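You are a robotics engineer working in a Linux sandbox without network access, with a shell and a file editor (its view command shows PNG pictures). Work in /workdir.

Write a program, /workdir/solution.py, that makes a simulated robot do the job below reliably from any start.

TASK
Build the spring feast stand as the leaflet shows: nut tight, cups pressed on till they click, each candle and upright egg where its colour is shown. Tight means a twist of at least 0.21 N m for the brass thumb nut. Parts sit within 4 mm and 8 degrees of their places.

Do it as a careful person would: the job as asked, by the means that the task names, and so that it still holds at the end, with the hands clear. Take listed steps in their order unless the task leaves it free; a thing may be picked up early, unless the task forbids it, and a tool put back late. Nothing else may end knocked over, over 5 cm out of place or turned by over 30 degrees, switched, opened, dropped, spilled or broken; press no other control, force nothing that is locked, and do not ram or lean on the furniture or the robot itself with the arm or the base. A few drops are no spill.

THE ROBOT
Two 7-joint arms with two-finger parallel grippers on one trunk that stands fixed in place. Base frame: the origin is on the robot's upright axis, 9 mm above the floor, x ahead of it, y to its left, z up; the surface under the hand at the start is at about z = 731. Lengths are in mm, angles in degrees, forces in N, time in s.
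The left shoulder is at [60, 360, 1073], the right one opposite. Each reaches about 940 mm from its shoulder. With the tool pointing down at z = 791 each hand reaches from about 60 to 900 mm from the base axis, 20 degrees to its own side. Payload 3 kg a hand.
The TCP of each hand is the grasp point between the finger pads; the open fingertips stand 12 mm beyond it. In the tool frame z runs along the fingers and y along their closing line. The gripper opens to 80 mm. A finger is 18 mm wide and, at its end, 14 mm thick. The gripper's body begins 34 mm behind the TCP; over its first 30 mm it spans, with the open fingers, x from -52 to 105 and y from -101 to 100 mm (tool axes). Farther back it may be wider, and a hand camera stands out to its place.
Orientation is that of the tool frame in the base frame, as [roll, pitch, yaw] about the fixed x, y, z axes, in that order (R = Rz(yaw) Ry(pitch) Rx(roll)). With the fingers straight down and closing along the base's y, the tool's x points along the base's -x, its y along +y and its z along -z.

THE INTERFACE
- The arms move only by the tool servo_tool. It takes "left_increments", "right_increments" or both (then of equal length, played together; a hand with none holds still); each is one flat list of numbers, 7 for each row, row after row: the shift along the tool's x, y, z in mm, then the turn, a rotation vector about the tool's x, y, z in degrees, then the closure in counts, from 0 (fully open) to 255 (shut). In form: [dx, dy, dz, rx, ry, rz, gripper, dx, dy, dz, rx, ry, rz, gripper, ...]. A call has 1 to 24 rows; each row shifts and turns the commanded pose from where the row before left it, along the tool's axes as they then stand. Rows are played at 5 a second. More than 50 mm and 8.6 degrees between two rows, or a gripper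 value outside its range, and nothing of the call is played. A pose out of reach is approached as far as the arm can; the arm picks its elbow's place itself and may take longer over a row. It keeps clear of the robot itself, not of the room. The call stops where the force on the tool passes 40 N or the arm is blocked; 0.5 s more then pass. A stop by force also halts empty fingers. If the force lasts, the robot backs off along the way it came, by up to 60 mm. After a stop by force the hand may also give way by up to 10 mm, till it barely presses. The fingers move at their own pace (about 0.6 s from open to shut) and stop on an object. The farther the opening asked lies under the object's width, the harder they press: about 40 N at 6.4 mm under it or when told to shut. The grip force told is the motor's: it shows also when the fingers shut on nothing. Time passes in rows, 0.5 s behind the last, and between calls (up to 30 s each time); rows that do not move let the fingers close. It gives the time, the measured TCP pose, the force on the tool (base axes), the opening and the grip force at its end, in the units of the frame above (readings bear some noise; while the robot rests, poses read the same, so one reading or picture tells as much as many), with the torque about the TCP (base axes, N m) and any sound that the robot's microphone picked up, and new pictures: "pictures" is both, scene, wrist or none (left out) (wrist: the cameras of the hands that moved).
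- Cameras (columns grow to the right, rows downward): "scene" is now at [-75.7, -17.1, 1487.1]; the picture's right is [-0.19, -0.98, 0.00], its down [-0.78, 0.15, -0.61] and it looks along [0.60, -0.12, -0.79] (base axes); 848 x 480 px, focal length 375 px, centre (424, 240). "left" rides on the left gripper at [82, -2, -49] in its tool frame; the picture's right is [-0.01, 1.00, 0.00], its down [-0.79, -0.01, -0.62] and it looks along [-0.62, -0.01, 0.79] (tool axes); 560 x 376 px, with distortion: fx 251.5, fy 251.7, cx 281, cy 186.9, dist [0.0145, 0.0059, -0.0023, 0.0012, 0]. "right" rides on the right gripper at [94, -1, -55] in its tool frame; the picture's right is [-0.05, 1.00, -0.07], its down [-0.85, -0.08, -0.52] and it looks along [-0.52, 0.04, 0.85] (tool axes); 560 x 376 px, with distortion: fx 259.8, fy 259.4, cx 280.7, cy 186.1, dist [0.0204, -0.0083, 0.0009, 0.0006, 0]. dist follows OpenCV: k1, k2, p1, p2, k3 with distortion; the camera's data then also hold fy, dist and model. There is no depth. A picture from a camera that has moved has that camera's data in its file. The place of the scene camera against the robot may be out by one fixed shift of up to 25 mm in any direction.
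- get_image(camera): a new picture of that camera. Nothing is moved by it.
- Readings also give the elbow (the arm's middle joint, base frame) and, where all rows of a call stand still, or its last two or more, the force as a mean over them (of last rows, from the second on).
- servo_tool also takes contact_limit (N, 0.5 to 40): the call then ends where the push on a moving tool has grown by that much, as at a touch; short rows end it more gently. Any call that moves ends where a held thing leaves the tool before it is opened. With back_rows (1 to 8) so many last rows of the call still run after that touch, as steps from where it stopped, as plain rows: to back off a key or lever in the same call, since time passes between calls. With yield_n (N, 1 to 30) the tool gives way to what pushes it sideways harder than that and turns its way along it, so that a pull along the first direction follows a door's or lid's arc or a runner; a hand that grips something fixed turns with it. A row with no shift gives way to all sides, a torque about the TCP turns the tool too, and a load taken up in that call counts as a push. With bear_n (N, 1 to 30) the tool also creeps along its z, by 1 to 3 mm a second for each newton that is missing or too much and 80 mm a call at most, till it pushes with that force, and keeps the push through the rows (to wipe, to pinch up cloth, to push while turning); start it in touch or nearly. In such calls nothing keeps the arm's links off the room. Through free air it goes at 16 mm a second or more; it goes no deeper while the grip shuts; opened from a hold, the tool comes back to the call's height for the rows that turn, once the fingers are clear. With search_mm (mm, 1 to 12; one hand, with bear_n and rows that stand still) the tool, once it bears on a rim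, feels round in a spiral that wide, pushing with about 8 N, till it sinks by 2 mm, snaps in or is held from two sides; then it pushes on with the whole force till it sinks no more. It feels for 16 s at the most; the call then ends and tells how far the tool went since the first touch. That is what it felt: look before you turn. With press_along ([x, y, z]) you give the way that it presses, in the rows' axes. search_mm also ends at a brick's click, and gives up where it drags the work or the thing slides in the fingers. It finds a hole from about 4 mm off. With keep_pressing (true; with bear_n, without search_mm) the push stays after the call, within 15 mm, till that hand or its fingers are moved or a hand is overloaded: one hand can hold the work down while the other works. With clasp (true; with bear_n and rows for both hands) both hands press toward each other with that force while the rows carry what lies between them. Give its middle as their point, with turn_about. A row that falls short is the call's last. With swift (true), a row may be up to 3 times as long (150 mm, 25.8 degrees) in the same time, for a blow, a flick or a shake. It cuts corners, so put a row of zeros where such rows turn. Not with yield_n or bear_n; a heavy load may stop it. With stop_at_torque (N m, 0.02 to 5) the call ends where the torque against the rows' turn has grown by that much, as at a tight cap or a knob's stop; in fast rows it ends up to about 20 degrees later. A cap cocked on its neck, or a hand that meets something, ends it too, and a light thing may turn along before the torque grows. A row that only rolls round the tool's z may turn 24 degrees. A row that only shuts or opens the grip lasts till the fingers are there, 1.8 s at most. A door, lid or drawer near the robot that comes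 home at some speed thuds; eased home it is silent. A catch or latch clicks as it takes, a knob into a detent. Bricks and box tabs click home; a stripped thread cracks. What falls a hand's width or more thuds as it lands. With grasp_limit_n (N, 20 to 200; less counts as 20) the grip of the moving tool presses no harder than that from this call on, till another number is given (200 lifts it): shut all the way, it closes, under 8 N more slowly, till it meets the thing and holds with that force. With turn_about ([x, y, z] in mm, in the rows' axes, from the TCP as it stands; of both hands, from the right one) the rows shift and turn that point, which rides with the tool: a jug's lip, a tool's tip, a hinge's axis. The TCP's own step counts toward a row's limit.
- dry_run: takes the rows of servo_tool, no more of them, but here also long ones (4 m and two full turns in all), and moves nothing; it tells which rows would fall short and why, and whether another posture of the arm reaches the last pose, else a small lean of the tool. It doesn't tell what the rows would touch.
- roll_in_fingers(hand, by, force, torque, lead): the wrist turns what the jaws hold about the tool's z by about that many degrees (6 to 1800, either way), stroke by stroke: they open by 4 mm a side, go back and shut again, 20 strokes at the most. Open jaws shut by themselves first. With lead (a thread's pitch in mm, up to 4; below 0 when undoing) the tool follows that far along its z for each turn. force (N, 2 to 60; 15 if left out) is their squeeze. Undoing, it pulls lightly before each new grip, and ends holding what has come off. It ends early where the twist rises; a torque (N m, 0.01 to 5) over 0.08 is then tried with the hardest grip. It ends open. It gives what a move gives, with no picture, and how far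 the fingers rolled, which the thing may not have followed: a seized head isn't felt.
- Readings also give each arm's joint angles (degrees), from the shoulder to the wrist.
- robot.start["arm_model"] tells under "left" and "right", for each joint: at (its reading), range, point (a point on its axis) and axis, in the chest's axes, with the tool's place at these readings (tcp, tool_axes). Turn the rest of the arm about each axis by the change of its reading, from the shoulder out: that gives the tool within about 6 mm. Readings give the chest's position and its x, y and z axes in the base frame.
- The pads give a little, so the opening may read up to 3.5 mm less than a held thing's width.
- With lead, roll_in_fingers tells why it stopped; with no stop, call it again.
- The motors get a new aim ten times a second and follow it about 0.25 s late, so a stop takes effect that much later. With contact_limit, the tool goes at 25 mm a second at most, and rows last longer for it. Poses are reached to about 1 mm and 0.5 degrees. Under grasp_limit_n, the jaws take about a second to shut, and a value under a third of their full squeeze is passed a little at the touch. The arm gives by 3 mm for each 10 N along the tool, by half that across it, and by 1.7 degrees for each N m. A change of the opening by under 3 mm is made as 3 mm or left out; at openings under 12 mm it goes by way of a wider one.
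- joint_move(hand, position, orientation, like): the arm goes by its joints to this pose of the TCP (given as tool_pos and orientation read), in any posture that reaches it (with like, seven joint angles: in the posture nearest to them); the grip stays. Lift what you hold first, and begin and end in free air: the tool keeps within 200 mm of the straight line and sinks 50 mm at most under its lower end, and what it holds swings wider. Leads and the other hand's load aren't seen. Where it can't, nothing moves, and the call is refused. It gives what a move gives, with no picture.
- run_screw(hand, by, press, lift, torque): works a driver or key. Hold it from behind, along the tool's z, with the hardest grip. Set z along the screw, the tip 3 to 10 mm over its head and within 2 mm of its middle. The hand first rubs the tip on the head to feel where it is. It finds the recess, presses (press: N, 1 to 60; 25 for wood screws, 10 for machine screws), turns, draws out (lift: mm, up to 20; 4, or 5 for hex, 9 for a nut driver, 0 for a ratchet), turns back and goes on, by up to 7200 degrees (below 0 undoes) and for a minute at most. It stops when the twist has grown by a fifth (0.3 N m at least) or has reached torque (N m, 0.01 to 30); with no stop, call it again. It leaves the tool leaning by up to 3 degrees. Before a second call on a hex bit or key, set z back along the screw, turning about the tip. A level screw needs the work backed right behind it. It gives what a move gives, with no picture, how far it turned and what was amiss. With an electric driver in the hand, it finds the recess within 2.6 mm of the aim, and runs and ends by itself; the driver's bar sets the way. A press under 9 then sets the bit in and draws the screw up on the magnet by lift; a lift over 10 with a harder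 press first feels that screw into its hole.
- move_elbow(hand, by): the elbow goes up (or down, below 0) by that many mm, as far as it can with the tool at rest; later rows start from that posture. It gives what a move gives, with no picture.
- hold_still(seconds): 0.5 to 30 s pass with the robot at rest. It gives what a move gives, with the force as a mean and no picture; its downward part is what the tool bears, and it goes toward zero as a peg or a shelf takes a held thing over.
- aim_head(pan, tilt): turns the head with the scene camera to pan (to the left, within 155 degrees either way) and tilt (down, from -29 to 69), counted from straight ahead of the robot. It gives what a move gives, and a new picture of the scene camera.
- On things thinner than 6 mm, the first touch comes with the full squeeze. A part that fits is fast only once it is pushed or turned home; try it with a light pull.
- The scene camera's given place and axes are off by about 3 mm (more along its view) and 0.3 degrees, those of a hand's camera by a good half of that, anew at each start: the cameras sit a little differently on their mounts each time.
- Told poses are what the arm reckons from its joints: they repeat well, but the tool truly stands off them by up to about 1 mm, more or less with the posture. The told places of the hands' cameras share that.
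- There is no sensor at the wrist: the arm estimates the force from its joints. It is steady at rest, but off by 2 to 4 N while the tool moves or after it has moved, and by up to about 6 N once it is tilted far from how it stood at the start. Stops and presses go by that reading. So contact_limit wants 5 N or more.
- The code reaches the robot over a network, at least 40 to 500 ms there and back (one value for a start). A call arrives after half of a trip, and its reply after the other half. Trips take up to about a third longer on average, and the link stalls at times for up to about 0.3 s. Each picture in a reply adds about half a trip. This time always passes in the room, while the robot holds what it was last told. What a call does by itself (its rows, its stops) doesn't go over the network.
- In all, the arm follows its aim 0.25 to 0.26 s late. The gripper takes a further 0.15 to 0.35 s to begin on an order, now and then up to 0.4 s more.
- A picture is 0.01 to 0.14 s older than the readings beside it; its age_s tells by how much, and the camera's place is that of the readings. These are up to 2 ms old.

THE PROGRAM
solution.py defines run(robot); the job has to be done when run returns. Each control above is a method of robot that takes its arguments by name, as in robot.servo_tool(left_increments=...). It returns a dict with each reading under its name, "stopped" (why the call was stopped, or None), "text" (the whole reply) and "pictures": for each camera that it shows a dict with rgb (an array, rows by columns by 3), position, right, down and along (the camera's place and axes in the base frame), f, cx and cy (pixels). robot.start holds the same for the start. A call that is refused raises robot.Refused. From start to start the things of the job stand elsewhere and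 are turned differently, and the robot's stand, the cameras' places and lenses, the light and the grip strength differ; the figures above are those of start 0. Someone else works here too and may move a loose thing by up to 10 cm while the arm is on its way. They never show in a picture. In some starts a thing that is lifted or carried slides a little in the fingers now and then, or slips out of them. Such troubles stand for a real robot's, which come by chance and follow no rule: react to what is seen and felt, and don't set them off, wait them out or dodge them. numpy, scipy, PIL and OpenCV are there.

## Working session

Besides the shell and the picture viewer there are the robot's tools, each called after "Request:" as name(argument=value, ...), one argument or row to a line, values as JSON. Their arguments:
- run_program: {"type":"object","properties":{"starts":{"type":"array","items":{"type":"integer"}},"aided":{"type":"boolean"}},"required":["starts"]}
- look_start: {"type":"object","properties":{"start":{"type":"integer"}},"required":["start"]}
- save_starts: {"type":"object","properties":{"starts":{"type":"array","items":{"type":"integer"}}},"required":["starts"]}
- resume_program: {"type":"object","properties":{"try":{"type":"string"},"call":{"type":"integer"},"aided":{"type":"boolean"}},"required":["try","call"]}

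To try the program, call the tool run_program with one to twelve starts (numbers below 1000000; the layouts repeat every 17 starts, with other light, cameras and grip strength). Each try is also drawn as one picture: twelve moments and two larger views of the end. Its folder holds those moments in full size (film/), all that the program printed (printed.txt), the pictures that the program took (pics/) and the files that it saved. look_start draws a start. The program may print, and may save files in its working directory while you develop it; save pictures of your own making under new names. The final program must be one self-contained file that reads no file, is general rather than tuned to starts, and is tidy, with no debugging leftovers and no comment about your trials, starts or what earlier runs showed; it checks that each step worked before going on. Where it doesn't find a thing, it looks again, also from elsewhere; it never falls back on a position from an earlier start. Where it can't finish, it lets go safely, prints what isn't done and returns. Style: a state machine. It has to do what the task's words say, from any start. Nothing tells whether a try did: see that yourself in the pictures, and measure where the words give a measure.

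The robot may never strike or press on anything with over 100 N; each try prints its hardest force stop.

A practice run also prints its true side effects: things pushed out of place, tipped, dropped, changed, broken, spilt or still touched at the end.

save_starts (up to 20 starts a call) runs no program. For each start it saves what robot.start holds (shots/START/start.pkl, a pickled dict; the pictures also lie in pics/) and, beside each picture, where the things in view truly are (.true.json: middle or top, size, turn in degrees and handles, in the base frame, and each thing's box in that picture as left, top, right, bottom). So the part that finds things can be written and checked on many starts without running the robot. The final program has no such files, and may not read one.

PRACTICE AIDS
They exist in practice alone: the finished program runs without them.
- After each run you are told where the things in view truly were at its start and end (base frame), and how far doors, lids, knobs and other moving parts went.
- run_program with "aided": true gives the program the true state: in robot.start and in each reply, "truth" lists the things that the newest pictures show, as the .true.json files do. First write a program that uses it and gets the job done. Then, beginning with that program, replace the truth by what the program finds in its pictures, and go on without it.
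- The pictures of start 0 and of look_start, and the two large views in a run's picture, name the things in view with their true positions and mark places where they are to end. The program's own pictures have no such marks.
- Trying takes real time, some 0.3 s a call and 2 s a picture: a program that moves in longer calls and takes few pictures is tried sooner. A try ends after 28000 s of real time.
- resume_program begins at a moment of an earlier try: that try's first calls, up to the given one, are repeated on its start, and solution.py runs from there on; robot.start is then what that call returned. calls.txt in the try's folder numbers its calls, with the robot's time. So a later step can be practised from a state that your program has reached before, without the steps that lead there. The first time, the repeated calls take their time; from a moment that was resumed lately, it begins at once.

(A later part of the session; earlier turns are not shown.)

```bash
cd /workdir && cat src/c_vision.py src/d_robot.py
```

```text
# ---------------------------------------------------------------- vision

# Soft limits of each colour: hue and saturation, each as (out, in, in, out).
PALETTE = {
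    "brass": ((24, 30, 58, 68), (0.3, 0.42, 2, 3)),
    "yellow": ((29, 35, 56, 66), (0.62, 0.78, 2, 3)),
    "red": ((-30, -18, 11, 16), (0.45, 0.6, 2, 3)),
    "green": ((68, 85, 160, 180), (0.28, 0.42, 2, 3)),
    "blue": ((190, 205, 245, 265), (0.3, 0.45, 2, 3)),
    "copper": ((5, 11, 27, 32), (0.4, 0.52, 2, 3)),
    "walnut": ((-15, -2, 24, 32), (0.1, 0.2, 0.5, 0.62)),
    "wood": ((18, 26, 50, 60), (0.12, 0.22, 0.5, 0.62)),
    "white": ((-99, -98, 398, 399), (-2, -1, 0.18, 0.33)),
}
COPPER_HUE = 21.0
TINTS = {"brass": (170, 120, 45), "yellow": (170, 130, 15), "red": (150, 30, 25), "green": (35, 120, 45),
         "blue": (30, 60, 150), "copper": (170, 80, 50)}
GAMMA, SHADE = 1.6, 0.7


def sample(image, uv):
    """The image's values at these pixel positions, of any shape."""
    shape = uv.shape[:-1]
    uv = np.nan_to_num(uv.reshape(-1, 2)).clip(-9, 9999).astype(np.float32)
    count = len(uv)
    grid = np.pad(uv, ((0, 256 - count % 256), (0, 0))).reshape(-1, 256, 2)
    values = cv2.remap(image, grid, None, cv2.INTER_LINEAR, borderMode=cv2.BORDER_REPLICATE)
    return values.reshape((-1,) + image.shape[2:])[:count].reshape(shape + image.shape[2:])


def camera_pose(picture):
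    u, _, vt = np.linalg.svd(np.column_stack([picture["right"], picture["down"], picture["along"]]))
    return Pose(picture["position"], u @ vt)


@dataclass
class Tone:
    """A camera's colour correction: channel gains, and the hue in which it shows the tray."""
    gain: tuple = (1.0, 1.0, 1.0)
    copper_hue: float = COPPER_HUE


class View:
    """A picture with its camera. in_front holds the (shape, pose) of the fingers and of their load."""

    def __init__(self, picture, pose, tone=Tone(), in_front=()):
        self.raw, self.pose, self.tone, self.in_front = np.asarray(picture["rgb"]), pose, tone, list(in_front)
        self.focal = vec(picture["f"], picture.get("fy", picture["f"]))
        self.middle = vec(picture["cx"], picture["cy"]) - 0.5
        self.distortion = np.asarray(picture.get("dist", np.zeros(5)), float)
        self.size = vec(*self.raw.shape[1::-1])
        self.maps = {}

    @cached_property
    def rgb(self):
        return cv2.GaussianBlur(self.raw * np.float32(self.tone.gain), (0, 0), 0.7)

    @cached_property
    def hsv(self):
        hue, saturation, value = cv2.split(cv2.cvtColor(self.rgb, cv2.COLOR_RGB2HSV))
        hue = np.interp(hue, (0, self.tone.copper_hue, 45, 300, 300.1, 360), (0, COPPER_HUE, 45, 300, -60, 0))
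        return np.float32(hue), saturation, value

    @cached_property
    def darkness(self):
        value = self.hsv[2] + 10
        return 1 - value / cv2.morphologyEx(value, cv2.MORPH_CLOSE, np.ones((11, 11)))

    @cached_property
    def covered(self):
        return self.silhouette(self.in_front)

    def likeness(self, colour):
        """For each pixel, from 0 to 1, how well it matches the colour."""
        if colour not in self.maps:
            hue, saturation, value = self.hsv
            match = ramp(value, 10, 22) * (ramp(value, 145, 120) if colour == "walnut" else 1)
            if colour == "brass":  # it has the hue of the boards, and has to stand out from them
                behind = cv2.morphologyEx(cv2.blur(saturation, (3, 3))[::3, ::3], cv2.MORPH_OPEN,
                                          cv2.getStructuringElement(cv2.MORPH_ELLIPSE, (11, 11)))
                behind = cv2.resize(cv2.dilate(behind, np.ones((5, 5))), saturation.shape[::-1])
                saturation = saturation - 0.5 * np.minimum(behind, 0.42)
            for channel, (a, b, c, d) in zip((hue, saturation), PALETTE[colour]):
                match = match * ramp(channel, a, b) * ramp(channel, d, c)
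            self.maps[colour] = np.float32(match)
        return self.maps[colour]

    def project(self, points):
        q = self.pose.local(points)
        depth = np.maximum(q[..., 2], 1.0)
        x, y = q[..., 0] / depth, q[..., 1] / depth
        k1, k2, p1, p2, k3 = self.distortion
        r2 = np.minimum(x * x + y * y, 3.0)
        radial = 1 + r2 * (k1 + r2 * (k2 + r2 * k3))
        skew = 2 * (p1 * y.clip(-2, 2) + p2 * x.clip(-2, 2))
        return np.stack([x * (radial + skew) + p2 * r2, y * (radial + skew) + p1 * r2], -1) * self.focal + self.middle

    def rays(self, uv):
        uv = np.asarray(uv, float)
        plain = cv2.undistortPoints(((uv - self.middle) / self.focal).reshape(-1, 1, 2), np.eye(3), self.distortion)
        rays = unit(np.column_stack([plain[:, 0], np.ones(len(plain))])) @ self.pose.R.T
        return rays.reshape(uv.shape[:-1] + (3,))

    def on_level(self, uv, z):
        rays = self.rays(uv)
        return self.pose.p + rays * ((z - self.pose.p[2]) / np.minimum(rays[..., 2], -0.01))[..., None]

    def inside(self, uv, border=4):
        return np.all((uv > border) & (uv < self.size - 1 - border), axis=-1)

    def zoom(self, point):
        """Pixels to a millimetre at this point."""
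        return self.focal[0] / max(norm(point - self.pose.p), 1.0)

    def sees(self, points, others=(), margin=1.0):
        """Which points are in the picture with none of the other things before them."""
        seen = self.inside(self.project(points))
        way = points - self.pose.p
        for _, depth in self.entries(unit(way), [*others, *self.in_front], margin):
            seen &= depth > norm(way, axis=1) - 2 * margin
        return seen

    def entries(self, rays, things, margin):
        """Each solid of these things near the rays, with where the rays enter it."""
        for shape, pose in things:
            eye, local = pose.local(self.pose.p), rays @ pose.R
            way = shape.centre - eye
            if len(rays) and way @ way - max((local @ way).max(), 0) ** 2 < (shape.radius + margin) ** 2:
                for solid in shape.bulk:
                    yield solid, solid.entry(eye, local, margin)

    def silhouette(self, things, colours=None):
        """A mask of these things, or of their parts that have one of these colours."""
        mask = np.zeros(self.raw.shape[:2], np.uint8)
        for shape, pose in things:
            for solid in shape.bulk:
                if colours is None or solid.colour in colours:
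                    points = pose(solid.vertices)
                    points = points[self.pose.local(points)[:, 2] > 10]
                    if len(points) > 2:
                        corners = (self.project(points).clip(-4000, 4000) * 8).astype(np.int32)
                        cv2.fillConvexPoly(mask, cv2.convexHull(corners), 1, shift=3)
        return mask

    def blobs(self, colour, skip):
        """Patches of the colour outside the mask, each as an array of its pixels."""
        mask = np.uint8((self.likeness(colour) > 0.5) & (cv2.dilate(skip, np.ones((7, 7))) == 0))
        _, labels, stats, _ = cv2.connectedComponentsWithStats(mask)
        return [np.argwhere(labels[y:y + h, x:x + w] == i)[:, ::-1] + (x, y)
                for i, (x, y, w, h, area) in enumerate(stats) if i and area >= 25]


def measure_tone(views):
    """The correction that turns the table, which fills most of these views, a middle grey."""
    spots = np.mgrid[300:800:6.0, -450:450:6.0, 735:736].reshape(3, -1).T
    rgb = np.vstack([sample(view.rgb, view.project(spots[view.sees(spots)])) for view in views]) + 1
    grey = np.ones(3, np.float32)
    for spread in (0.35, 0.15, 0.08):
        plain = np.ptp(rgb / grey, axis=1) < spread * np.max(rgb / grey, axis=1)
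        grey = np.median(rgb[plain], axis=0) if plain.any() else grey
    hue, saturation, _ = cv2.cvtColor(rgb[None] / grey, cv2.COLOR_RGB2HSV)[0].T
    return Tone(150 / grey, np.median([COPPER_HUE, *hue[(saturation > 0.55) & (hue > 8) & (hue < 34)]]))


def consensus(views, colour, points, others=()):
    """How well each point matches the colour, or a dark spot, as a mean over the views that see it."""
    seen = np.array([view.sees(points, others) for view in views])
    match = np.array([sample(view.darkness if colour == "dark" else view.likeness(colour), view.project(points))
                      for view in views])
    return (seen * match).sum(0) / np.maximum(seen.sum(0), 1)


def along_loop(view, loop, spacing):
    """Evenly spread picture points on a closed line: segment index, point and right-hand normal."""
    uv = view.project(loop)
    steps = np.roll(uv, -1, 0) - uv
    lengths = np.minimum(norm(steps, axis=1), 2000) + 1e-9
    ends = np.cumsum(lengths)
    at = np.arange(spacing / 2, ends[-1], spacing)
    index = np.searchsorted(ends, at)
    share = 1 - (ends[index] - at) / lengths[index]
    points = loop[index] + share[:, None] * (np.roll(loop, -1, 0) - loop)[index]
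    return index, points, unit(steps[index])[:, ::-1] * (-1, 1)


def edge_spacing(view, shape, pose):
    return np.clip(view.zoom(pose(shape.centre)) * shape.radius / 25, 1.5, 4.0)


def expected_edges(view, shape, pose, others):
    """The visible edge points of a posed shape, their outward picture normals and inner colours."""
    spacing, found = edge_spacing(view, shape, pose), []
    for number, solid in enumerate(shape.outline):
        vertices = pose(solid.vertices)
        hull = cv2.convexHull(view.project(vertices).astype(np.float32), clockwise=True, returnPoints=False)
        found.append((*along_loop(view, vertices[hull[:, 0]], spacing)[1:], solid.colour, number))
    for mark in shape.marks:
        index, points, normals = along_loop(view, pose(mark.points), spacing)
        front = np.sum(mark.facing[index] @ pose.R.T * unit(view.pose.p - points), axis=1) > 0.25
        found.append((points[front], normals[front], mark.colour, -1))
    points, normals = (np.vstack([f[k] for f in found]) for k in (0, 1))
    colours, owner = (np.repeat([f[k] for f in found], [len(f[0]) for f in found]) for k in (2, 3))
    uv = view.project(points)
    keep = view.inside(uv)
    points, normals, colours, owner, uv = (a[keep] for a in (points, normals, colours, owner, uv))
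    if not len(points):
        return points, normals, colours
    on_outline = owner >= 0
    rays, distance = view.rays(uv + 1.5 * normals * on_outline[:, None]), norm(points - view.pose.p, axis=1)
    keep = np.ones(len(points), bool)
    for number, solid in enumerate(shape.outline):
        depth = solid.entry(pose.local(view.pose.p), rays @ pose.R)
        keep &= ~(on_outline & (owner != number) & np.isfinite(depth) & (colours == solid.colour))
    for things, margin in (([(shape, pose)], -0.3), ([*others, *view.in_front], 1.2)):
        for solid, depth in view.entries(rays, things, margin):
            keep &= (depth > distance - 1.5) & ~(on_outline & np.isfinite(depth) & (colours == solid.colour))
    return points[keep], normals[keep], colours[keep]


def find_edges(view, uv, normals, colours, reach):
    """Along each normal: how far off the likeliest real edge lies (pixels), and how clear it is."""
    offsets = np.arange(-math.ceil(reach) - 2, math.ceil(reach) + 2.1, 0.5)
    lines = uv[:, None] + offsets[:, None] * normals[:, None]
    profile = sample(view.rgb, lines)
    profile = (profile / (profile.mean((1, 2))[:, None, None] + 15)) ** GAMMA / GAMMA
    change = profile[:, 5:-3] - profile[:, 3:-5]
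    fitting = np.zeros(change.shape[:2])
    for colour in set(colours):
        rows = colours == colour
        if colour in ("dark", "light"):
            fitting[rows] = 0.7 * (change[rows].sum(2) * (1 if colour == "dark" else -1) > 0)
        else:
            like = sample(view.likeness(colour), lines[rows])
            inner, outer = like[:, 1:-7], like[:, 8:]
            fitting[rows] = (0.15 + 0.85 * inner) * (1 - (0.3 if colour == "white" else 0.85) * outer)
        if colour in TINTS:  # mere shading of the thing's own colour counts for less
            tint = unit(vec(*TINTS[colour]) ** GAMMA)
            change[rows] -= SHADE * (change[rows] @ tint)[..., None] * tint
    strength = norm(change, axis=2)
    peak = (strength[:, 1:-1] >= strength[:, :-2]) & (strength[:, 1:-1] > strength[:, 2:])
    clarity = (fitting * strength / (strength + 0.05) * ramp(strength, 0.015, 0.04))[:, 1:-1] * peak
    offsets = offsets[5:-5]
    best = np.argmax(clarity * np.exp(-(offsets / reach) ** 2), axis=1)
    rows = np.arange(len(uv))
    before, at, after = (strength[rows, best + k] for k in range(3))
    fraction = np.clip((after - before) / np.maximum(4 * at - 2 * before - 2 * after, 1e-9), -0.5, 0.5)
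    return offsets[best] + fraction / 2, np.minimum(clarity[rows, best] * 2.5, 1)


@dataclass
class Fit:
    pose: Pose
    support: float  # the share of the expected edges that was found in place
    length: float  # of the expected edges, in pixels
    scale: float = 1.0


def fit_shape(shape, pose, views, others=(), slack=(10, 10, 10, 20, 20, 20), reaches=(8, 5, 3, 2),
              frame=None, stretch=1e-4):
    """Moves the shape until its edges lie on those in the views.

    slack is the expected error of the given pose along and about the axes of frame
    (by default the base's axes at the shape's middle), stretch that of its size.
    """
    frame = frame or Pose(pose(shape.centre))
    prior = np.diag(1 / vec(*slack[:3], *np.radians(slack[3:]), stretch, 0.1) ** 2)
    total, pivot, nominal = np.zeros(8), frame.p, shape
    for reach in reaches:
        rows, length = [], 0.0
        for view in views:
            points, normals, colours = expected_edges(view, shape, pose, others)
            if len(points):
                length += len(points) * edge_spacing(view, shape, pose)
                uv = view.project(points)
                slope = np.column_stack([np.sum((view.project(points + 0.1 * axis) - uv) * normals, 1) / 0.1
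                                         for axis in frame.R.T])
                lever = (points - pivot) @ frame.R
                rows.append(np.column_stack([slope, np.cross(lever, slope), np.sum(lever * slope, 1), np.ones(len(uv)),
                                             *find_edges(view, uv, normals, colours, reach)]))
        if not rows:
            return Fit(pose, 0.0, 0)
        rows = np.vstack(rows)
        jacobian, offset, clarity = rows[:, :8], rows[:, 8], rows[:, 9]
        step = np.zeros(8)
        for width in (reach, reach / 2, reach / 3, reach / 4):
            weight = clarity / (1 + ((offset - jacobian @ step) / width) ** 2) ** 2
            step = np.linalg.solve(jacobian.T * weight @ jacobian + prior, jacobian.T * weight @ offset - prior @ total)
        total[:7] += step[:7]
        pose = pose.turned(turn(frame.R @ np.degrees(step[3:6])), pivot)
        pose = pose.shifted(frame.R @ step[:3] + step[6] * (pose.p - pivot))
        pivot = pivot + frame.R @ step[:3]
        if stretch > 1e-3:
            shape = nominal.scaled(1 + total[6])
    in_place = ramp(np.abs(offset - jacobian @ step), 1.4, 0.7) * ramp(clarity, 0.1, 0.5)
    return Fit(pose, float(in_place.mean()), length, 1 + total[6])


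# ---------------------------------------------------------------- the robot

ROW_SHIFT, ROW_TURN, CALL_ROWS = 45.0, 8.0, 24
FULL_OPENING = 80.0
JOINT_MARGINS = vec(6, 6, 6, 2.5, 6, 6, 5)


class Trouble(Exception):
    """A step did not go as planned."""


def between(a, b, shift, degrees):
    """Evenly spaced poses after a, up to b, in steps no longer than these."""
    rotation = turn_vector(a.R.T @ b.R)
    n = math.ceil(max(norm(b.p - a.p) / shift, norm(rotation) / degrees, 1e-6))
    return [Pose(a.p + (b.p - a.p) * k / n, a.R @ turn(rotation, k / n)) for k in range(1, n + 1)]


class Linkage:
    """An arm's joints, to foresee how it will stand along a path."""

    def __init__(self, model, chest):
        self.at, self.limits = vec(*model["at"]), vec(*model["range"])
        self.points, self.axes = chest(model["point"]), unit(vec(*model["axis"])) @ chest.R.T
        self.tool = chest @ Pose(model["tcp"], np.transpose(model["tool_axes"]))

    def forward(self, joints):
        """The tool's pose, and a point and an axis for each joint."""
        moved, points, axes = Pose(), [], []
        for point, axis, by in zip(self.points, self.axes, joints - self.at):
            points.append(moved(point))
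            axes.append(moved.R @ axis)
            moved = moved @ Pose().turned(turn(axis, by), point)
        return moved @ self.tool, np.array(points), np.array(axes)

    def solve(self, joints, goal):
        """The joints nearest to these that reach a nearby goal, or None."""
        for _ in range(12):
            tool, points, axes = self.forward(joints)
            error = np.r_[(goal.p - tool.p) / 300, cv2.Rodrigues(goal.R @ tool.R.T)[0][:, 0]]
            if norm(error) < 0.003:
                within = np.all((joints > self.limits[:, 0] + JOINT_MARGINS) & (joints < self.limits[:, 1] - JOINT_MARGINS))
                return joints if within else None
            jacobian = np.hstack([np.cross(axes, tool.p - points) / 300, axes]).T
            step = jacobian.T @ np.linalg.solve(jacobian @ jacobian.T + 0.002 * np.eye(6), error)
            joints = joints + np.degrees(step)
        return None

    def forearm(self, joints):
        """The middles of balls that cover the forearm and the wrist."""
        tool, points, axes = self.forward(joints)
        return np.vstack([np.linspace(points[3], points[4], 5), points[4] + 65 * axes[5], points[4] - 65 * axes[5],
                          tool(-230 * Z)])


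class Hand:
    """One arm with its gripper and camera. Both hands share the dict of latest readings."""

    def __init__(self, name, robot, readings):
        self.name, self.robot, self.readings = name, robot, readings
        self.side = 1 if name == "left" else -1
        chest = Pose(readings["chest position"], np.transpose(readings["chest axes"]))
        self.linkage = Linkage(readings["arm_model"][name], chest)
        self.lens = readings["pictures"][name]
        self.told_mount = self.mount = self.pose.inverse @ camera_pose(self.lens)
        self.tone, self.opening, self.aim = Tone(), FULL_OPENING, self.pose
        self.load, self.hold, self.held_width = None, Pose(), 0.0  # what the fingers hold, its pose in them, its width

    def reading(self, name):
        return np.array(self.readings[f"{self.name}_{name}"], float)

    @property
    def pose(self):
        return Pose(self.reading("tool_pos"), Rotation.from_euler("xyz", self.reading("orientation"), True).as_matrix())

    @property
    def width(self):
        return float(self.reading("gripper_width"))

    @property
    def joints(self):
        return self.reading("joint angles")

    @property
    def force(self):
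        return self.reading("wrist_force")

    def call(self, control, **arguments):
        reply = getattr(self.robot, control)(**arguments)
        self.readings.update(reply)
        self.aim = self.pose
        if self.load:
            self.load.pose = self.pose @ self.hold
        return reply

    def play(self, poses, **options):
        """Takes the tool through these poses, one row each. Gives the last reply."""
        closure, rows = 255 * (1 - self.opening / FULL_OPENING), []
        doubt = 0.25 + 0.65 * ramp(norm(poses[-1].p - self.aim.p), 20, 250)
        for a, b in zip([self.aim, *poses], poses):
            rows.append([*a.local(b.p), *turn_vector(a.R.T @ b.R), closure])
        for first in range(0, len(rows), CALL_ROWS):
            increments = [float(value) for row in rows[first:first + CALL_ROWS] for value in row]
            reply = self.call("servo_tool", **{f"{self.name}_increments": increments}, **options)
            if reply["stopped"]:
                return reply
        scatter = poses[-1].p - self.pose.p
        if norm(scatter) < 2:  # the tool settles a little beside its aim, differently each time
            self.aim = Pose(poses[-1].p - doubt * scatter, self.pose.R)
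        return reply

    def move(self, *path, pace=1.0, **options):
        """Goes in straight lines through the poses of the path."""
        legs = zip([self.aim, *path], path)
        return self.play([p for a, b in legs for p in between(a, b, ROW_SHIFT * pace, ROW_TURN * pace)], **options)

    def rest(self, rows=1, **options):
        return self.play([self.aim] * rows, **options)

    def grip(self, opening, **options):
        self.opening = float(np.clip(opening, 0, FULL_OPENING))
        return self.rest(**options)

    def twist(self, degrees, **options):
        """Rolls the tool clockwise, after a short rest."""
        return self.play([self.aim @ level(ORIGIN, by) for by in np.linspace(-0.15, 1, CALL_ROWS).clip(0) * degrees], **options)

    def lift_elbow(self):
        if abs(self.joints[2]) > 20:
            self.call("move_elbow", hand=self.name, by=300)

    def view(self, picture, tool=None):
        tool = tool or camera_pose(picture) @ self.told_mount.inverse
        in_front = [(fingers_shape(round(self.width)), tool)] + ([(self.load.shape, tool @ self.hold)] if self.load else [])
        return View(picture, tool @ self.mount, self.tone, in_front)

    def picture(self):
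        return self.robot.get_image(camera=self.name)["pictures"][self.name]

    def look(self):
        return self.view(self.picture())

    def calibrate(self, pictures):
        """Finds the camera's colour cast, and its true place from the edges of the open black pads."""
        self.tone = measure_tone([View(picture, camera_pose(picture)) for picture in pictures])
        edges = [([8.75, side * 49.5, z], side * Y) for side in (-1, 1) for z in range(-3, 9)]
        edges += [([8.75, side * y, 10], Z) for side in (-1, 1) for y in np.arange(41.5, 48, 0.5)]
        points, outward = (np.array(column, float) for column in zip(*edges))
        mean = {**pictures[0], "rgb": np.mean([p["rgb"] for p in pictures], axis=0, dtype=np.float32)}
        for reach in (24, 12, 6, 3, 2):
            view = View(mean, self.mount)
            uv = view.project(points)
            along = unit(view.project(points + np.cross(X, outward)) - uv)
            normals = along[:, ::-1] * (-1, 1)
            offsets = np.arange(-reach - 3, reach + 3.1, 0.5)
            profile = sample(view.rgb, uv[:, None] + offsets[:, None] * normals[:, None]).mean(2)
            profile = profile ** GAMMA if reach < 5 else -1 / (profile + 10)
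            rise = np.maximum(profile[:, 2:] - profile[:, :-2], 0)
            rise = np.maximum(rise - 0.7 * rise.max(1, keepdims=True), 0) + 1e-9
            found = rise @ offsets[1:-1] / rise.sum(1)
            slope = np.column_stack([np.sum((view.project(points - axis) - uv) * normals, 1) for axis in (X, Y, Z)])
            shift = least_squares(lambda d: slope @ d - found, np.zeros(3), loss="soft_l1", f_scale=0.2).x
            self.mount = self.mount.shifted(shift)
```

```bash
cd /workdir && cat src/e_scene.py
```

```text
# ---------------------------------------------------------------- the room


@dataclass(eq=False)
class Thing:
    kind: str
    colour: str
    shape: Shape
    pose: Pose
    quality: float = 1.0  # how well it fits the pictures, from 0 to 1
    evidence: float = 0.0  # grows with that and with the length of the edges that it explains

    def __iter__(self):
        return iter((self.shape, self.pose))

    def __str__(self):
        return f"{self.colour} {self.kind}" if self.colour else self.kind

    @property
    def centre(self):
        return self.pose(self.shape.centre)


def find_stand(views):
    """The fit of the stand, turned as its white star tells."""
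    grid = np.mgrid[150:950:6.0, -550:550:6.0, 745:746]
    spots = grid.reshape(3, -1).T
    copper = np.float32(consensus(views, "copper", spots)).reshape(grid.shape[1:3])
    disc = np.float32(cv2.getStructuringElement(cv2.MORPH_ELLIPSE, (41, 41)))
    fit = Fit(Pose(spots[cv2.filter2D(copper, -1, disc).argmax()] - 8 * Z), 0.0, 0)
    yaws = np.arange(0, 360, 2.0)
    for reaches in ((16, 10, 6), (8, 5, 3, 2, 2)):
        ring = fit.pose.p + fit.scale * circle(STAR_CIRCLE, TRAY_FLOOR, len(yaws)) * (-1, -1, 1)
        white = consensus(views, "white", ring)
        yaw = yaws[np.argmax(sum(np.roll(white, k) for k in range(-3, 4)))]
        fit = fit_shape(shape_of("stand"), level(fit.pose.p, yaw), views, (), (20, 20, 20, 0.01, 0.01, 5), reaches,
                        stretch=0.05)
    return fit


def find_table(views, stand):
    """A frame along the table's edges, and where they lie in it: the low and the high x and y."""
    cell = 4.0
    grid = np.mgrid[-450:800:cell, -900:900:cell, 0:1]
    spots = grid.reshape(3, -1).T
    slope, count = np.zeros((len(spots), 2)), np.zeros((len(spots), 1))
    for view in views:
        seen = view.sees(stand.p + spots)[:, None]
        grey = np.log(sample(view.rgb, view.project(stand.p + spots)).mean(1) + 10).reshape(grid.shape[1:3])
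        slope += seen * np.reshape(np.gradient(grey), (2, -1)).T.clip(-0.04, 0.04)
        count += seen
    slope /= np.maximum(count, 1)

    def edges(yaw):
        R = turn(Z, yaw)[:2, :2]
        places, rises = spots[:, :2] @ R, slope @ R
        for axis, first, last in ((0, -320, -130), (1, -850, -500), (0, 450, 750), (1, 500, 850)):
            along = np.abs(places[:, 1 - axis] - 150 * axis) < (600, 320)[axis]
            strip = along & (places[:, axis] > first) & (places[:, axis] < last)
            bins = ((places[strip, axis] - first) / cell).astype(int)
            step = np.convolve(np.bincount(bins, -np.sign(last) * rises[strip, axis]), np.ones(3), "same")
            yield step.max(), first + cell * (step.argmax() + 0.5)

    best = max(np.arange(-15, 15.1, 0.5), key=lambda yaw: sum(strength for strength, _ in edges(yaw)))
    return level(stand.p, best), np.reshape([place for _, place in edges(best)], (2, 2))


PAGE_LEAN, PLAN_RADIUS, PLAN_UP_PAGE = 28.5, 34.0, 46.0
BOARD_THICKNESS = 8.0


def leaflet_shape():
    """The sheet and its prop, in the frame of the picture that shows the stand from above."""
    page = rectangle(-340, 88, -PLAN_UP_PAGE, 258, 1)
    back = vec(0, math.sin(math.radians(PAGE_LEAN)), -math.cos(math.radians(PAGE_LEAN)))
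    return Shape([Solid(np.vstack([page, page[:2] + 230 * back]), "white")], spacing=10.0)


def find_leaflet(views, stand, table):
    """The frame of the leaflet's picture from above (y up the page), and how well it matches."""
    cell = 3.0
    grid = np.mgrid[-150:330:cell, 0:105:cell, 0:1]
    spots = grid.reshape(3, -1).T
    coarse = np.mgrid[-190:190:6.0, 30:240:6.0, 0:1].reshape(3, -1).T
    inks = []
    for view in views:  # the print is the only fine pattern of colour above the table
        chroma = np.ptp(view.rgb, axis=2) / (view.rgb.max(2) + 40)
        detail = (cv2.GaussianBlur(chroma, (0, 0), 1.2) - cv2.GaussianBlur(chroma, (0, 0), 5)).clip(-0.05, 0.05)
        detail[cv2.dilate(view.silhouette([stand]) | view.covered, np.ones((9, 9))) > 0] = 0
        inks.append(np.pad(10 * detail[1:-1, 1:-1], 1))

    def page(yaw, distance):
        return table @ Pose(distance * X, turn(Z, yaw - 90) @ turn(X, 90 - PAGE_LEAN))

    def disagreement(plane):
        ink = np.array([sample(image, view.project(page(*plane)(coarse))) for view, image in zip(views, inks)])
        return np.sum(ink ** 2) - np.sum(ink.sum(0) ** 2)

    guess = vec(*min(itertools.product(range(-33, 34, 3), range(130, 350, 7)), key=disagreement))
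    sheet = page(*minimize(disagreement, guess, method="Nelder-Mead", tol=0.05,
                           options={"initial_simplex": guess + 2 * np.eye(3, 2)}).x)
    paper = np.float32(consensus(views, "white", sheet(spots), [stand])).reshape(grid.shape[1:3])
    radius = cell * norm(np.mgrid[-15:16, -15:16], axis=0)
    inner, outer = radius < PLAN_RADIUS - 2, np.abs(radius - PLAN_RADIUS - 7) < 4
    match = cv2.filter2D(paper, -1, outer / outer.sum() - inner / inner.sum()).ravel()
    match *= np.abs(spots[:, 1] - PLAN_UP_PAGE) < 12
    best = np.argmax(match + spots[:, 0] / 1500)  # it is the last picture of the bottom row
    return sheet @ Pose(spots[best]), match[best]


def read_colours(view, leaflet, places):
    """The colours that the picture from above shows at four places of the stand, or None if unclear."""
    disc = Shape([lathe([(PLAN_RADIUS, -0.1), (PLAN_RADIUS, 0)], "copper", 48)])
    fit = fit_shape(disc, leaflet.pose, [view], (), (4, 4, 4, 1, 1, 0.01), frame=leaflet.pose)
    tints, likeness = unit(vec(*(TINTS[colour] for colour in COLOURS))), []
    for place in places:
        dot = fit.pose(circle(1.2, 0, 8, turn(Z, 90) @ flat(place) * PLAN_RADIUS / TRAY_RADIUS))
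        likeness.append(tints @ unit(sample(view.rgb, view.project(dot)).mean(0)))
    ranked = sorted((np.trace(vec(*likeness)[:, order]), order) for order in itertools.permutations(range(4)))
    clear = fit.support > 0.6 and ranked[-1][0] > max(3.6, ranked[-2][0] + 0.04)
    return [COLOURS[k] for k in ranked[-1][1]] if clear else None


def find_fittings(views, table, others):
    """Points on the wooden boards and on their holders, which show by their dark holes."""
    grid = np.mgrid[-230:330:3.0, -660:660:3.0, BOARD_THICKNESS:BOARD_THICKNESS + 1]
    spots = table(grid.reshape(3, -1).T)
    wood = np.uint8(consensus(views, "wood", spots, others) > 0.5).reshape(grid.shape[1:3])
    wood = cv2.morphologyEx(wood, cv2.MORPH_OPEN, np.ones((7, 7)))
    for outline in cv2.findContours(wood, cv2.RETR_EXTERNAL, cv2.CHAIN_APPROX_SIMPLE)[0]:
        cv2.fillConvexPoly(wood, cv2.convexHull(outline), 1)
    on_board = cv2.dilate(wood, np.ones((3, 3))).ravel() > 0
    dark = np.zeros(wood.shape, np.float32)
    dark.ravel()[on_board] = consensus(views, "dark", spots[on_board] + 16 * Z, others)
    parts = cKDTree(np.vstack([pose(shape.cloud)[:, :2] for shape, pose in others]))
    dark.ravel()[parts.query(spots[:, :2], distance_upper_bound=10)[0] < 10] = 0
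    holes = (dark > 0.25) & (dark == cv2.dilate(dark, np.ones((15, 15))))
    holder = lathe([(14, 0), (14, 19)], "wood", 12).surface(5.0)
    return np.vstack([thin(spots[on_board], 5.0), *(hole + holder for hole in spots[holes.ravel()])])


# ---------------------------------------------------------------- loose things

PARTS = [("hub", None, 1), ("arm", None, 4), ("dish", None, 1), ("nut", None, 1), ("cup", None, 4), ("pot", None, 1),
         *((kind, colour, 1) for kind in ("egg", "candle") for colour in COLOURS)]
# The ways in which a part can rest, as rotation vectors, each with the period of its look in yaw.
RESTS = {
    "egg": [(ORIGIN, 0), (90 * Y, 360)],
    "candle": [(ORIGIN, 0), (90 * Y, 360)],
    "pot": [(ORIGIN, 0), (90 * Y, 360)],
    "cup": [(ORIGIN, 0), (115 * Y, 360), (180 * Y, 0)],
    "nut": [(ORIGIN, 0), (180 * Y, 0)],
    "hub": [(ORIGIN, 90), (90 * Y, 180)],
    "dish": [(ORIGIN, 0)],
    "arm": [(6 * Y, 360), (85 * X, 360), (-85 * X, 360)],
}
ALIKE = {"brass": ("brass", "yellow"), "red": ("red", "copper"), "copper": ("copper", "red", "brass"),
         "walnut": ("walnut", "copper", "red", "brass"), "green": ("green",), "blue": ("blue",)}
GOOD_ENOUGH = 0.35


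def colour_match(shape, points, views, weights):
    """The share of the shape's colours at the points (last axis but one), over the weighted views."""
    total = count = 0
    for view, weight in zip(views, weights):
        uv = view.project(points)
        seen = weight * (view.inside(uv) & (sample(view.covered, uv) == 0))
        total += np.sum(seen * np.max([sample(view.likeness(c), uv) for c in shape.colours], axis=0), axis=-1)
        count += np.sum(seen, axis=-1)
    return total / np.maximum(count, 10)


def best_views(views, point, radius, others, most=4):
    """The views that show the most of a ball."""
    ball = point + np.vstack([circle(radius, 0, 8), circle(radius / 2, radius / 2, 4)])
    worth = [view.sees(ball, others).mean() ** 2 * view.zoom(point) for view in views]
    return [views[k] for k in np.argsort(worth)[::-1][:most] if worth[k] > max(0.3 * max(worth), 0.05)]


def refit(thing, views, others, **options):
    """The thing as fitted anew to the views, judged by its edges and its colour."""
    fit = fit_shape(thing.shape, thing.pose, views, others, **options)
    core = fit.pose(thing.shape.core)
    match = colour_match(thing.shape, core, views, [view.sees(core, others) for view in views])
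    quality = fit.support * float(ramp(match, 0.1, 0.65) * ramp(fit.length, 20, 60))
    return replace(thing, pose=fit.pose, quality=quality, evidence=quality ** 2 * fit.length)


def likely_poses(shape, rest, period, spot, views, z):
    """Resting poses near the spot that the colours speak for."""
    reach = 0.6 * shape.radius + 6
    offsets = np.mgrid[-reach:reach:13j, -reach:reach:13j, 0:1].reshape(3, -1).T
    scored = []
    for yaw in np.arange(0, max(period, 1), 10):
        R = turn(Z, yaw) @ turn(rest)
        places = flat(spot - R @ shape.centre) + (z - (shape.vertices @ R[2]).min()) * Z + offsets
        match = colour_match(shape, places[:, None] + shape.core[:30] @ R.T, views, np.ones(len(views)))
        scored.append((match.max(), yaw, Pose(places[match > 0.97 * match.max() - 1e-9].mean(0), R)))
    scored.sort(reverse=True)
    chosen = {}
    for match, yaw, pose in scored:
        if match > max(0.3, 0.75 * scored[0][0]) and all(abs(wrap(yaw - other, period)) > 15 + period / 40 for other in chosen):
            chosen[yaw] = pose
    return list(chosen.values())


class Scene:
    """What is known of the table and of the things on it."""

    def __init__(self, views):
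        fit = find_stand(views)
        self.scale = fit.scale
        self.stand = self.thing("stand", None, fit.pose, fit.support)
        self.table, self.bounds = find_table(views, fit.pose)
        self.leaflet = Thing("leaflet", None, leaflet_shape(), *find_leaflet(views, self.stand, self.table))
        self.loose, self.built, self.fittings = [], [], np.zeros((0, 3))

    def thing(self, kind, colour, pose, quality=1.0):
        return Thing(kind, colour, shape_of(kind, colour, self.scale), pose, quality)

    @property
    def z(self):
        return self.table.p[2]

    def things(self, *but):
        return [t for t in (self.stand, self.leaflet, *self.built, *self.loose) if t not in but]

    def room(self, points, front=0.0):
        """How far inside the table's outline the points are, with the front edge moved out by that much."""
        xy = self.table.local(points)[..., :2]
        return np.minimum(xy - self.bounds[0] + (front, 0), self.bounds[1] - xy).min(-1)

    def rescale(self, pose, factor):
        self.scale *= factor
        self.stand.pose, self.table.p[2] = pose, pose.p[2]
        for thing in (self.stand, *self.loose):
            thing.shape = shape_of(thing.kind, thing.colour, self.scale)

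    def move_stand(self, pose):
        move = pose @ self.stand.pose.inverse
        for thing in (self.stand, *self.built):
            thing.pose = move @ thing.pose

    def guesses(self, colour, pixel, view, views, usual):
        """Parts of the colour that may lie at the pixel, resting in the usual way or in the others."""
        for kind, tint, _ in PARTS:
            shape = shape_of(kind, tint, self.scale)
            if colour in shape.colours or (colour, tint) == ("brass", "yellow"):
                for rest, period in RESTS[kind][:1] if usual else RESTS[kind][1:]:
                    spot = view.on_level(pixel, self.z + 4 + 0.6 * np.ptp(shape.vertices @ turn(rest)[2]))
                    for pose in likely_poses(shape, rest, period, spot, views, self.z + 4):
                        yield self.thing(kind, tint, pose)

    def settle(self, thing, views, others, reaches=(6, 4, 3, 2)):
        """Fits a loose thing; where it could not be resting, it counts for nothing."""
        tip = 10 if thing.kind == "arm" or thing.pose.tilt > 30 else 2
        thing = refit(thing, views, others, slack=(10, 10, 3, tip, tip, 20), reaches=reaches)
        if thing.kind != "arm" and thing.pose.tilt < (12 if thing.kind in ("egg", "candle") else 4) and len(reaches) > 2:
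            upright = replace(thing, pose=thing.pose.turned(turn(swing(thing.pose.R[:, 2], Z)), thing.centre))
            thing = refit(upright, views, others, slack=(3, 3, 1, 0.001, 0.001, 3), reaches=(2,))
        foot = thing.pose(thing.shape.vertices)[:, 2].min() - self.z
        printed = self.leaflet.shape.contains(self.leaflet.pose.local(thing.centre), 4)
        resting = -7 < foot < 20 and self.room(thing.centre) > 0 and not printed
        return thing if resting else replace(thing, quality=0.0, evidence=0.0)

    def identify(self, colour, blob, view, views):
        """The part that best explains a patch of colour in the view, or None."""
        def cover(thing):
            return cv2.dilate(view.silhouette([thing]), np.ones((3, 3)))[blob[:, 1], blob[:, 0]].mean()

        def worth(thing):
            return thing.evidence * cover(thing) * (1.3 if thing.pose.tilt < 30 else 1)

        pixel, others, best = np.median(blob, axis=0), self.things(), []
        views = best_views(views, view.on_level(pixel, self.z + 28), 25, others)
        for usual in (True, False) if views else ():
            rough = [self.settle(guess, views[:2], others, (9, 4)) for guess in self.guesses(colour, pixel, view, views, usual)]
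            best += [self.settle(thing, views, others) for thing in sorted(rough, key=worth)[-4:]]
            best = sorted(best, key=worth)[-1:]
            if best and best[0].quality > 0.65 and cover(best[0]) > 0.9:
                break
        return best[0] if best and cover(best[0]) > 0.3 else None

    def detect(self, views):
        """Adds the parts that the views show besides the known ones."""
        for colour, alike in ALIKE.items():
            masks = [view.silhouette(self.things(), alike) | view.covered for view in views]
            blobs = [(blob, view) for view, mask in zip(views, masks) for blob in view.blobs(colour, mask)]
            new = []
            for blob, view in sorted(blobs, key=lambda item: -len(item[0])):
                blob = blob[cv2.dilate(view.silhouette(new), np.ones((7, 7)))[blob[:, 1], blob[:, 0]] == 0]
                if len(blob) < 25:
                    continue
                spot = view.on_level(np.median(blob, axis=0), self.z + 28)
                if (len(blob) < 120 * view.zoom(spot) ** 2 or self.room(spot) < -10
                        or not view.sees(spot[None], [self.leaflet])[0]):
                    continue
                thing = self.identify(colour, blob, view, views)
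                if thing and thing.quality > GOOD_ENOUGH:
                    new.append(thing)
                    self.loose.append(thing)

    def review(self, views):
        """Brings the loose things up to date with fresh views."""
        for thing in list(self.loose):
            others, core = self.things(thing), thing.pose(thing.shape.core)
            showing = [view for view in views if view.zoom(thing.centre) > 0.6 and view.sees(core, others).mean() > 0.7]
            if showing:
                fresh = self.settle(thing, showing, others)
                if len(showing) > 1 and fresh.quality > 0.65 and fresh.pose.tilt < 30:
                    thing.pose, thing.quality = fresh.pose, fresh.quality
                elif len(showing) > 1 or fresh.quality < 0.25:
                    self.loose.remove(thing)
        self.detect(views)
```

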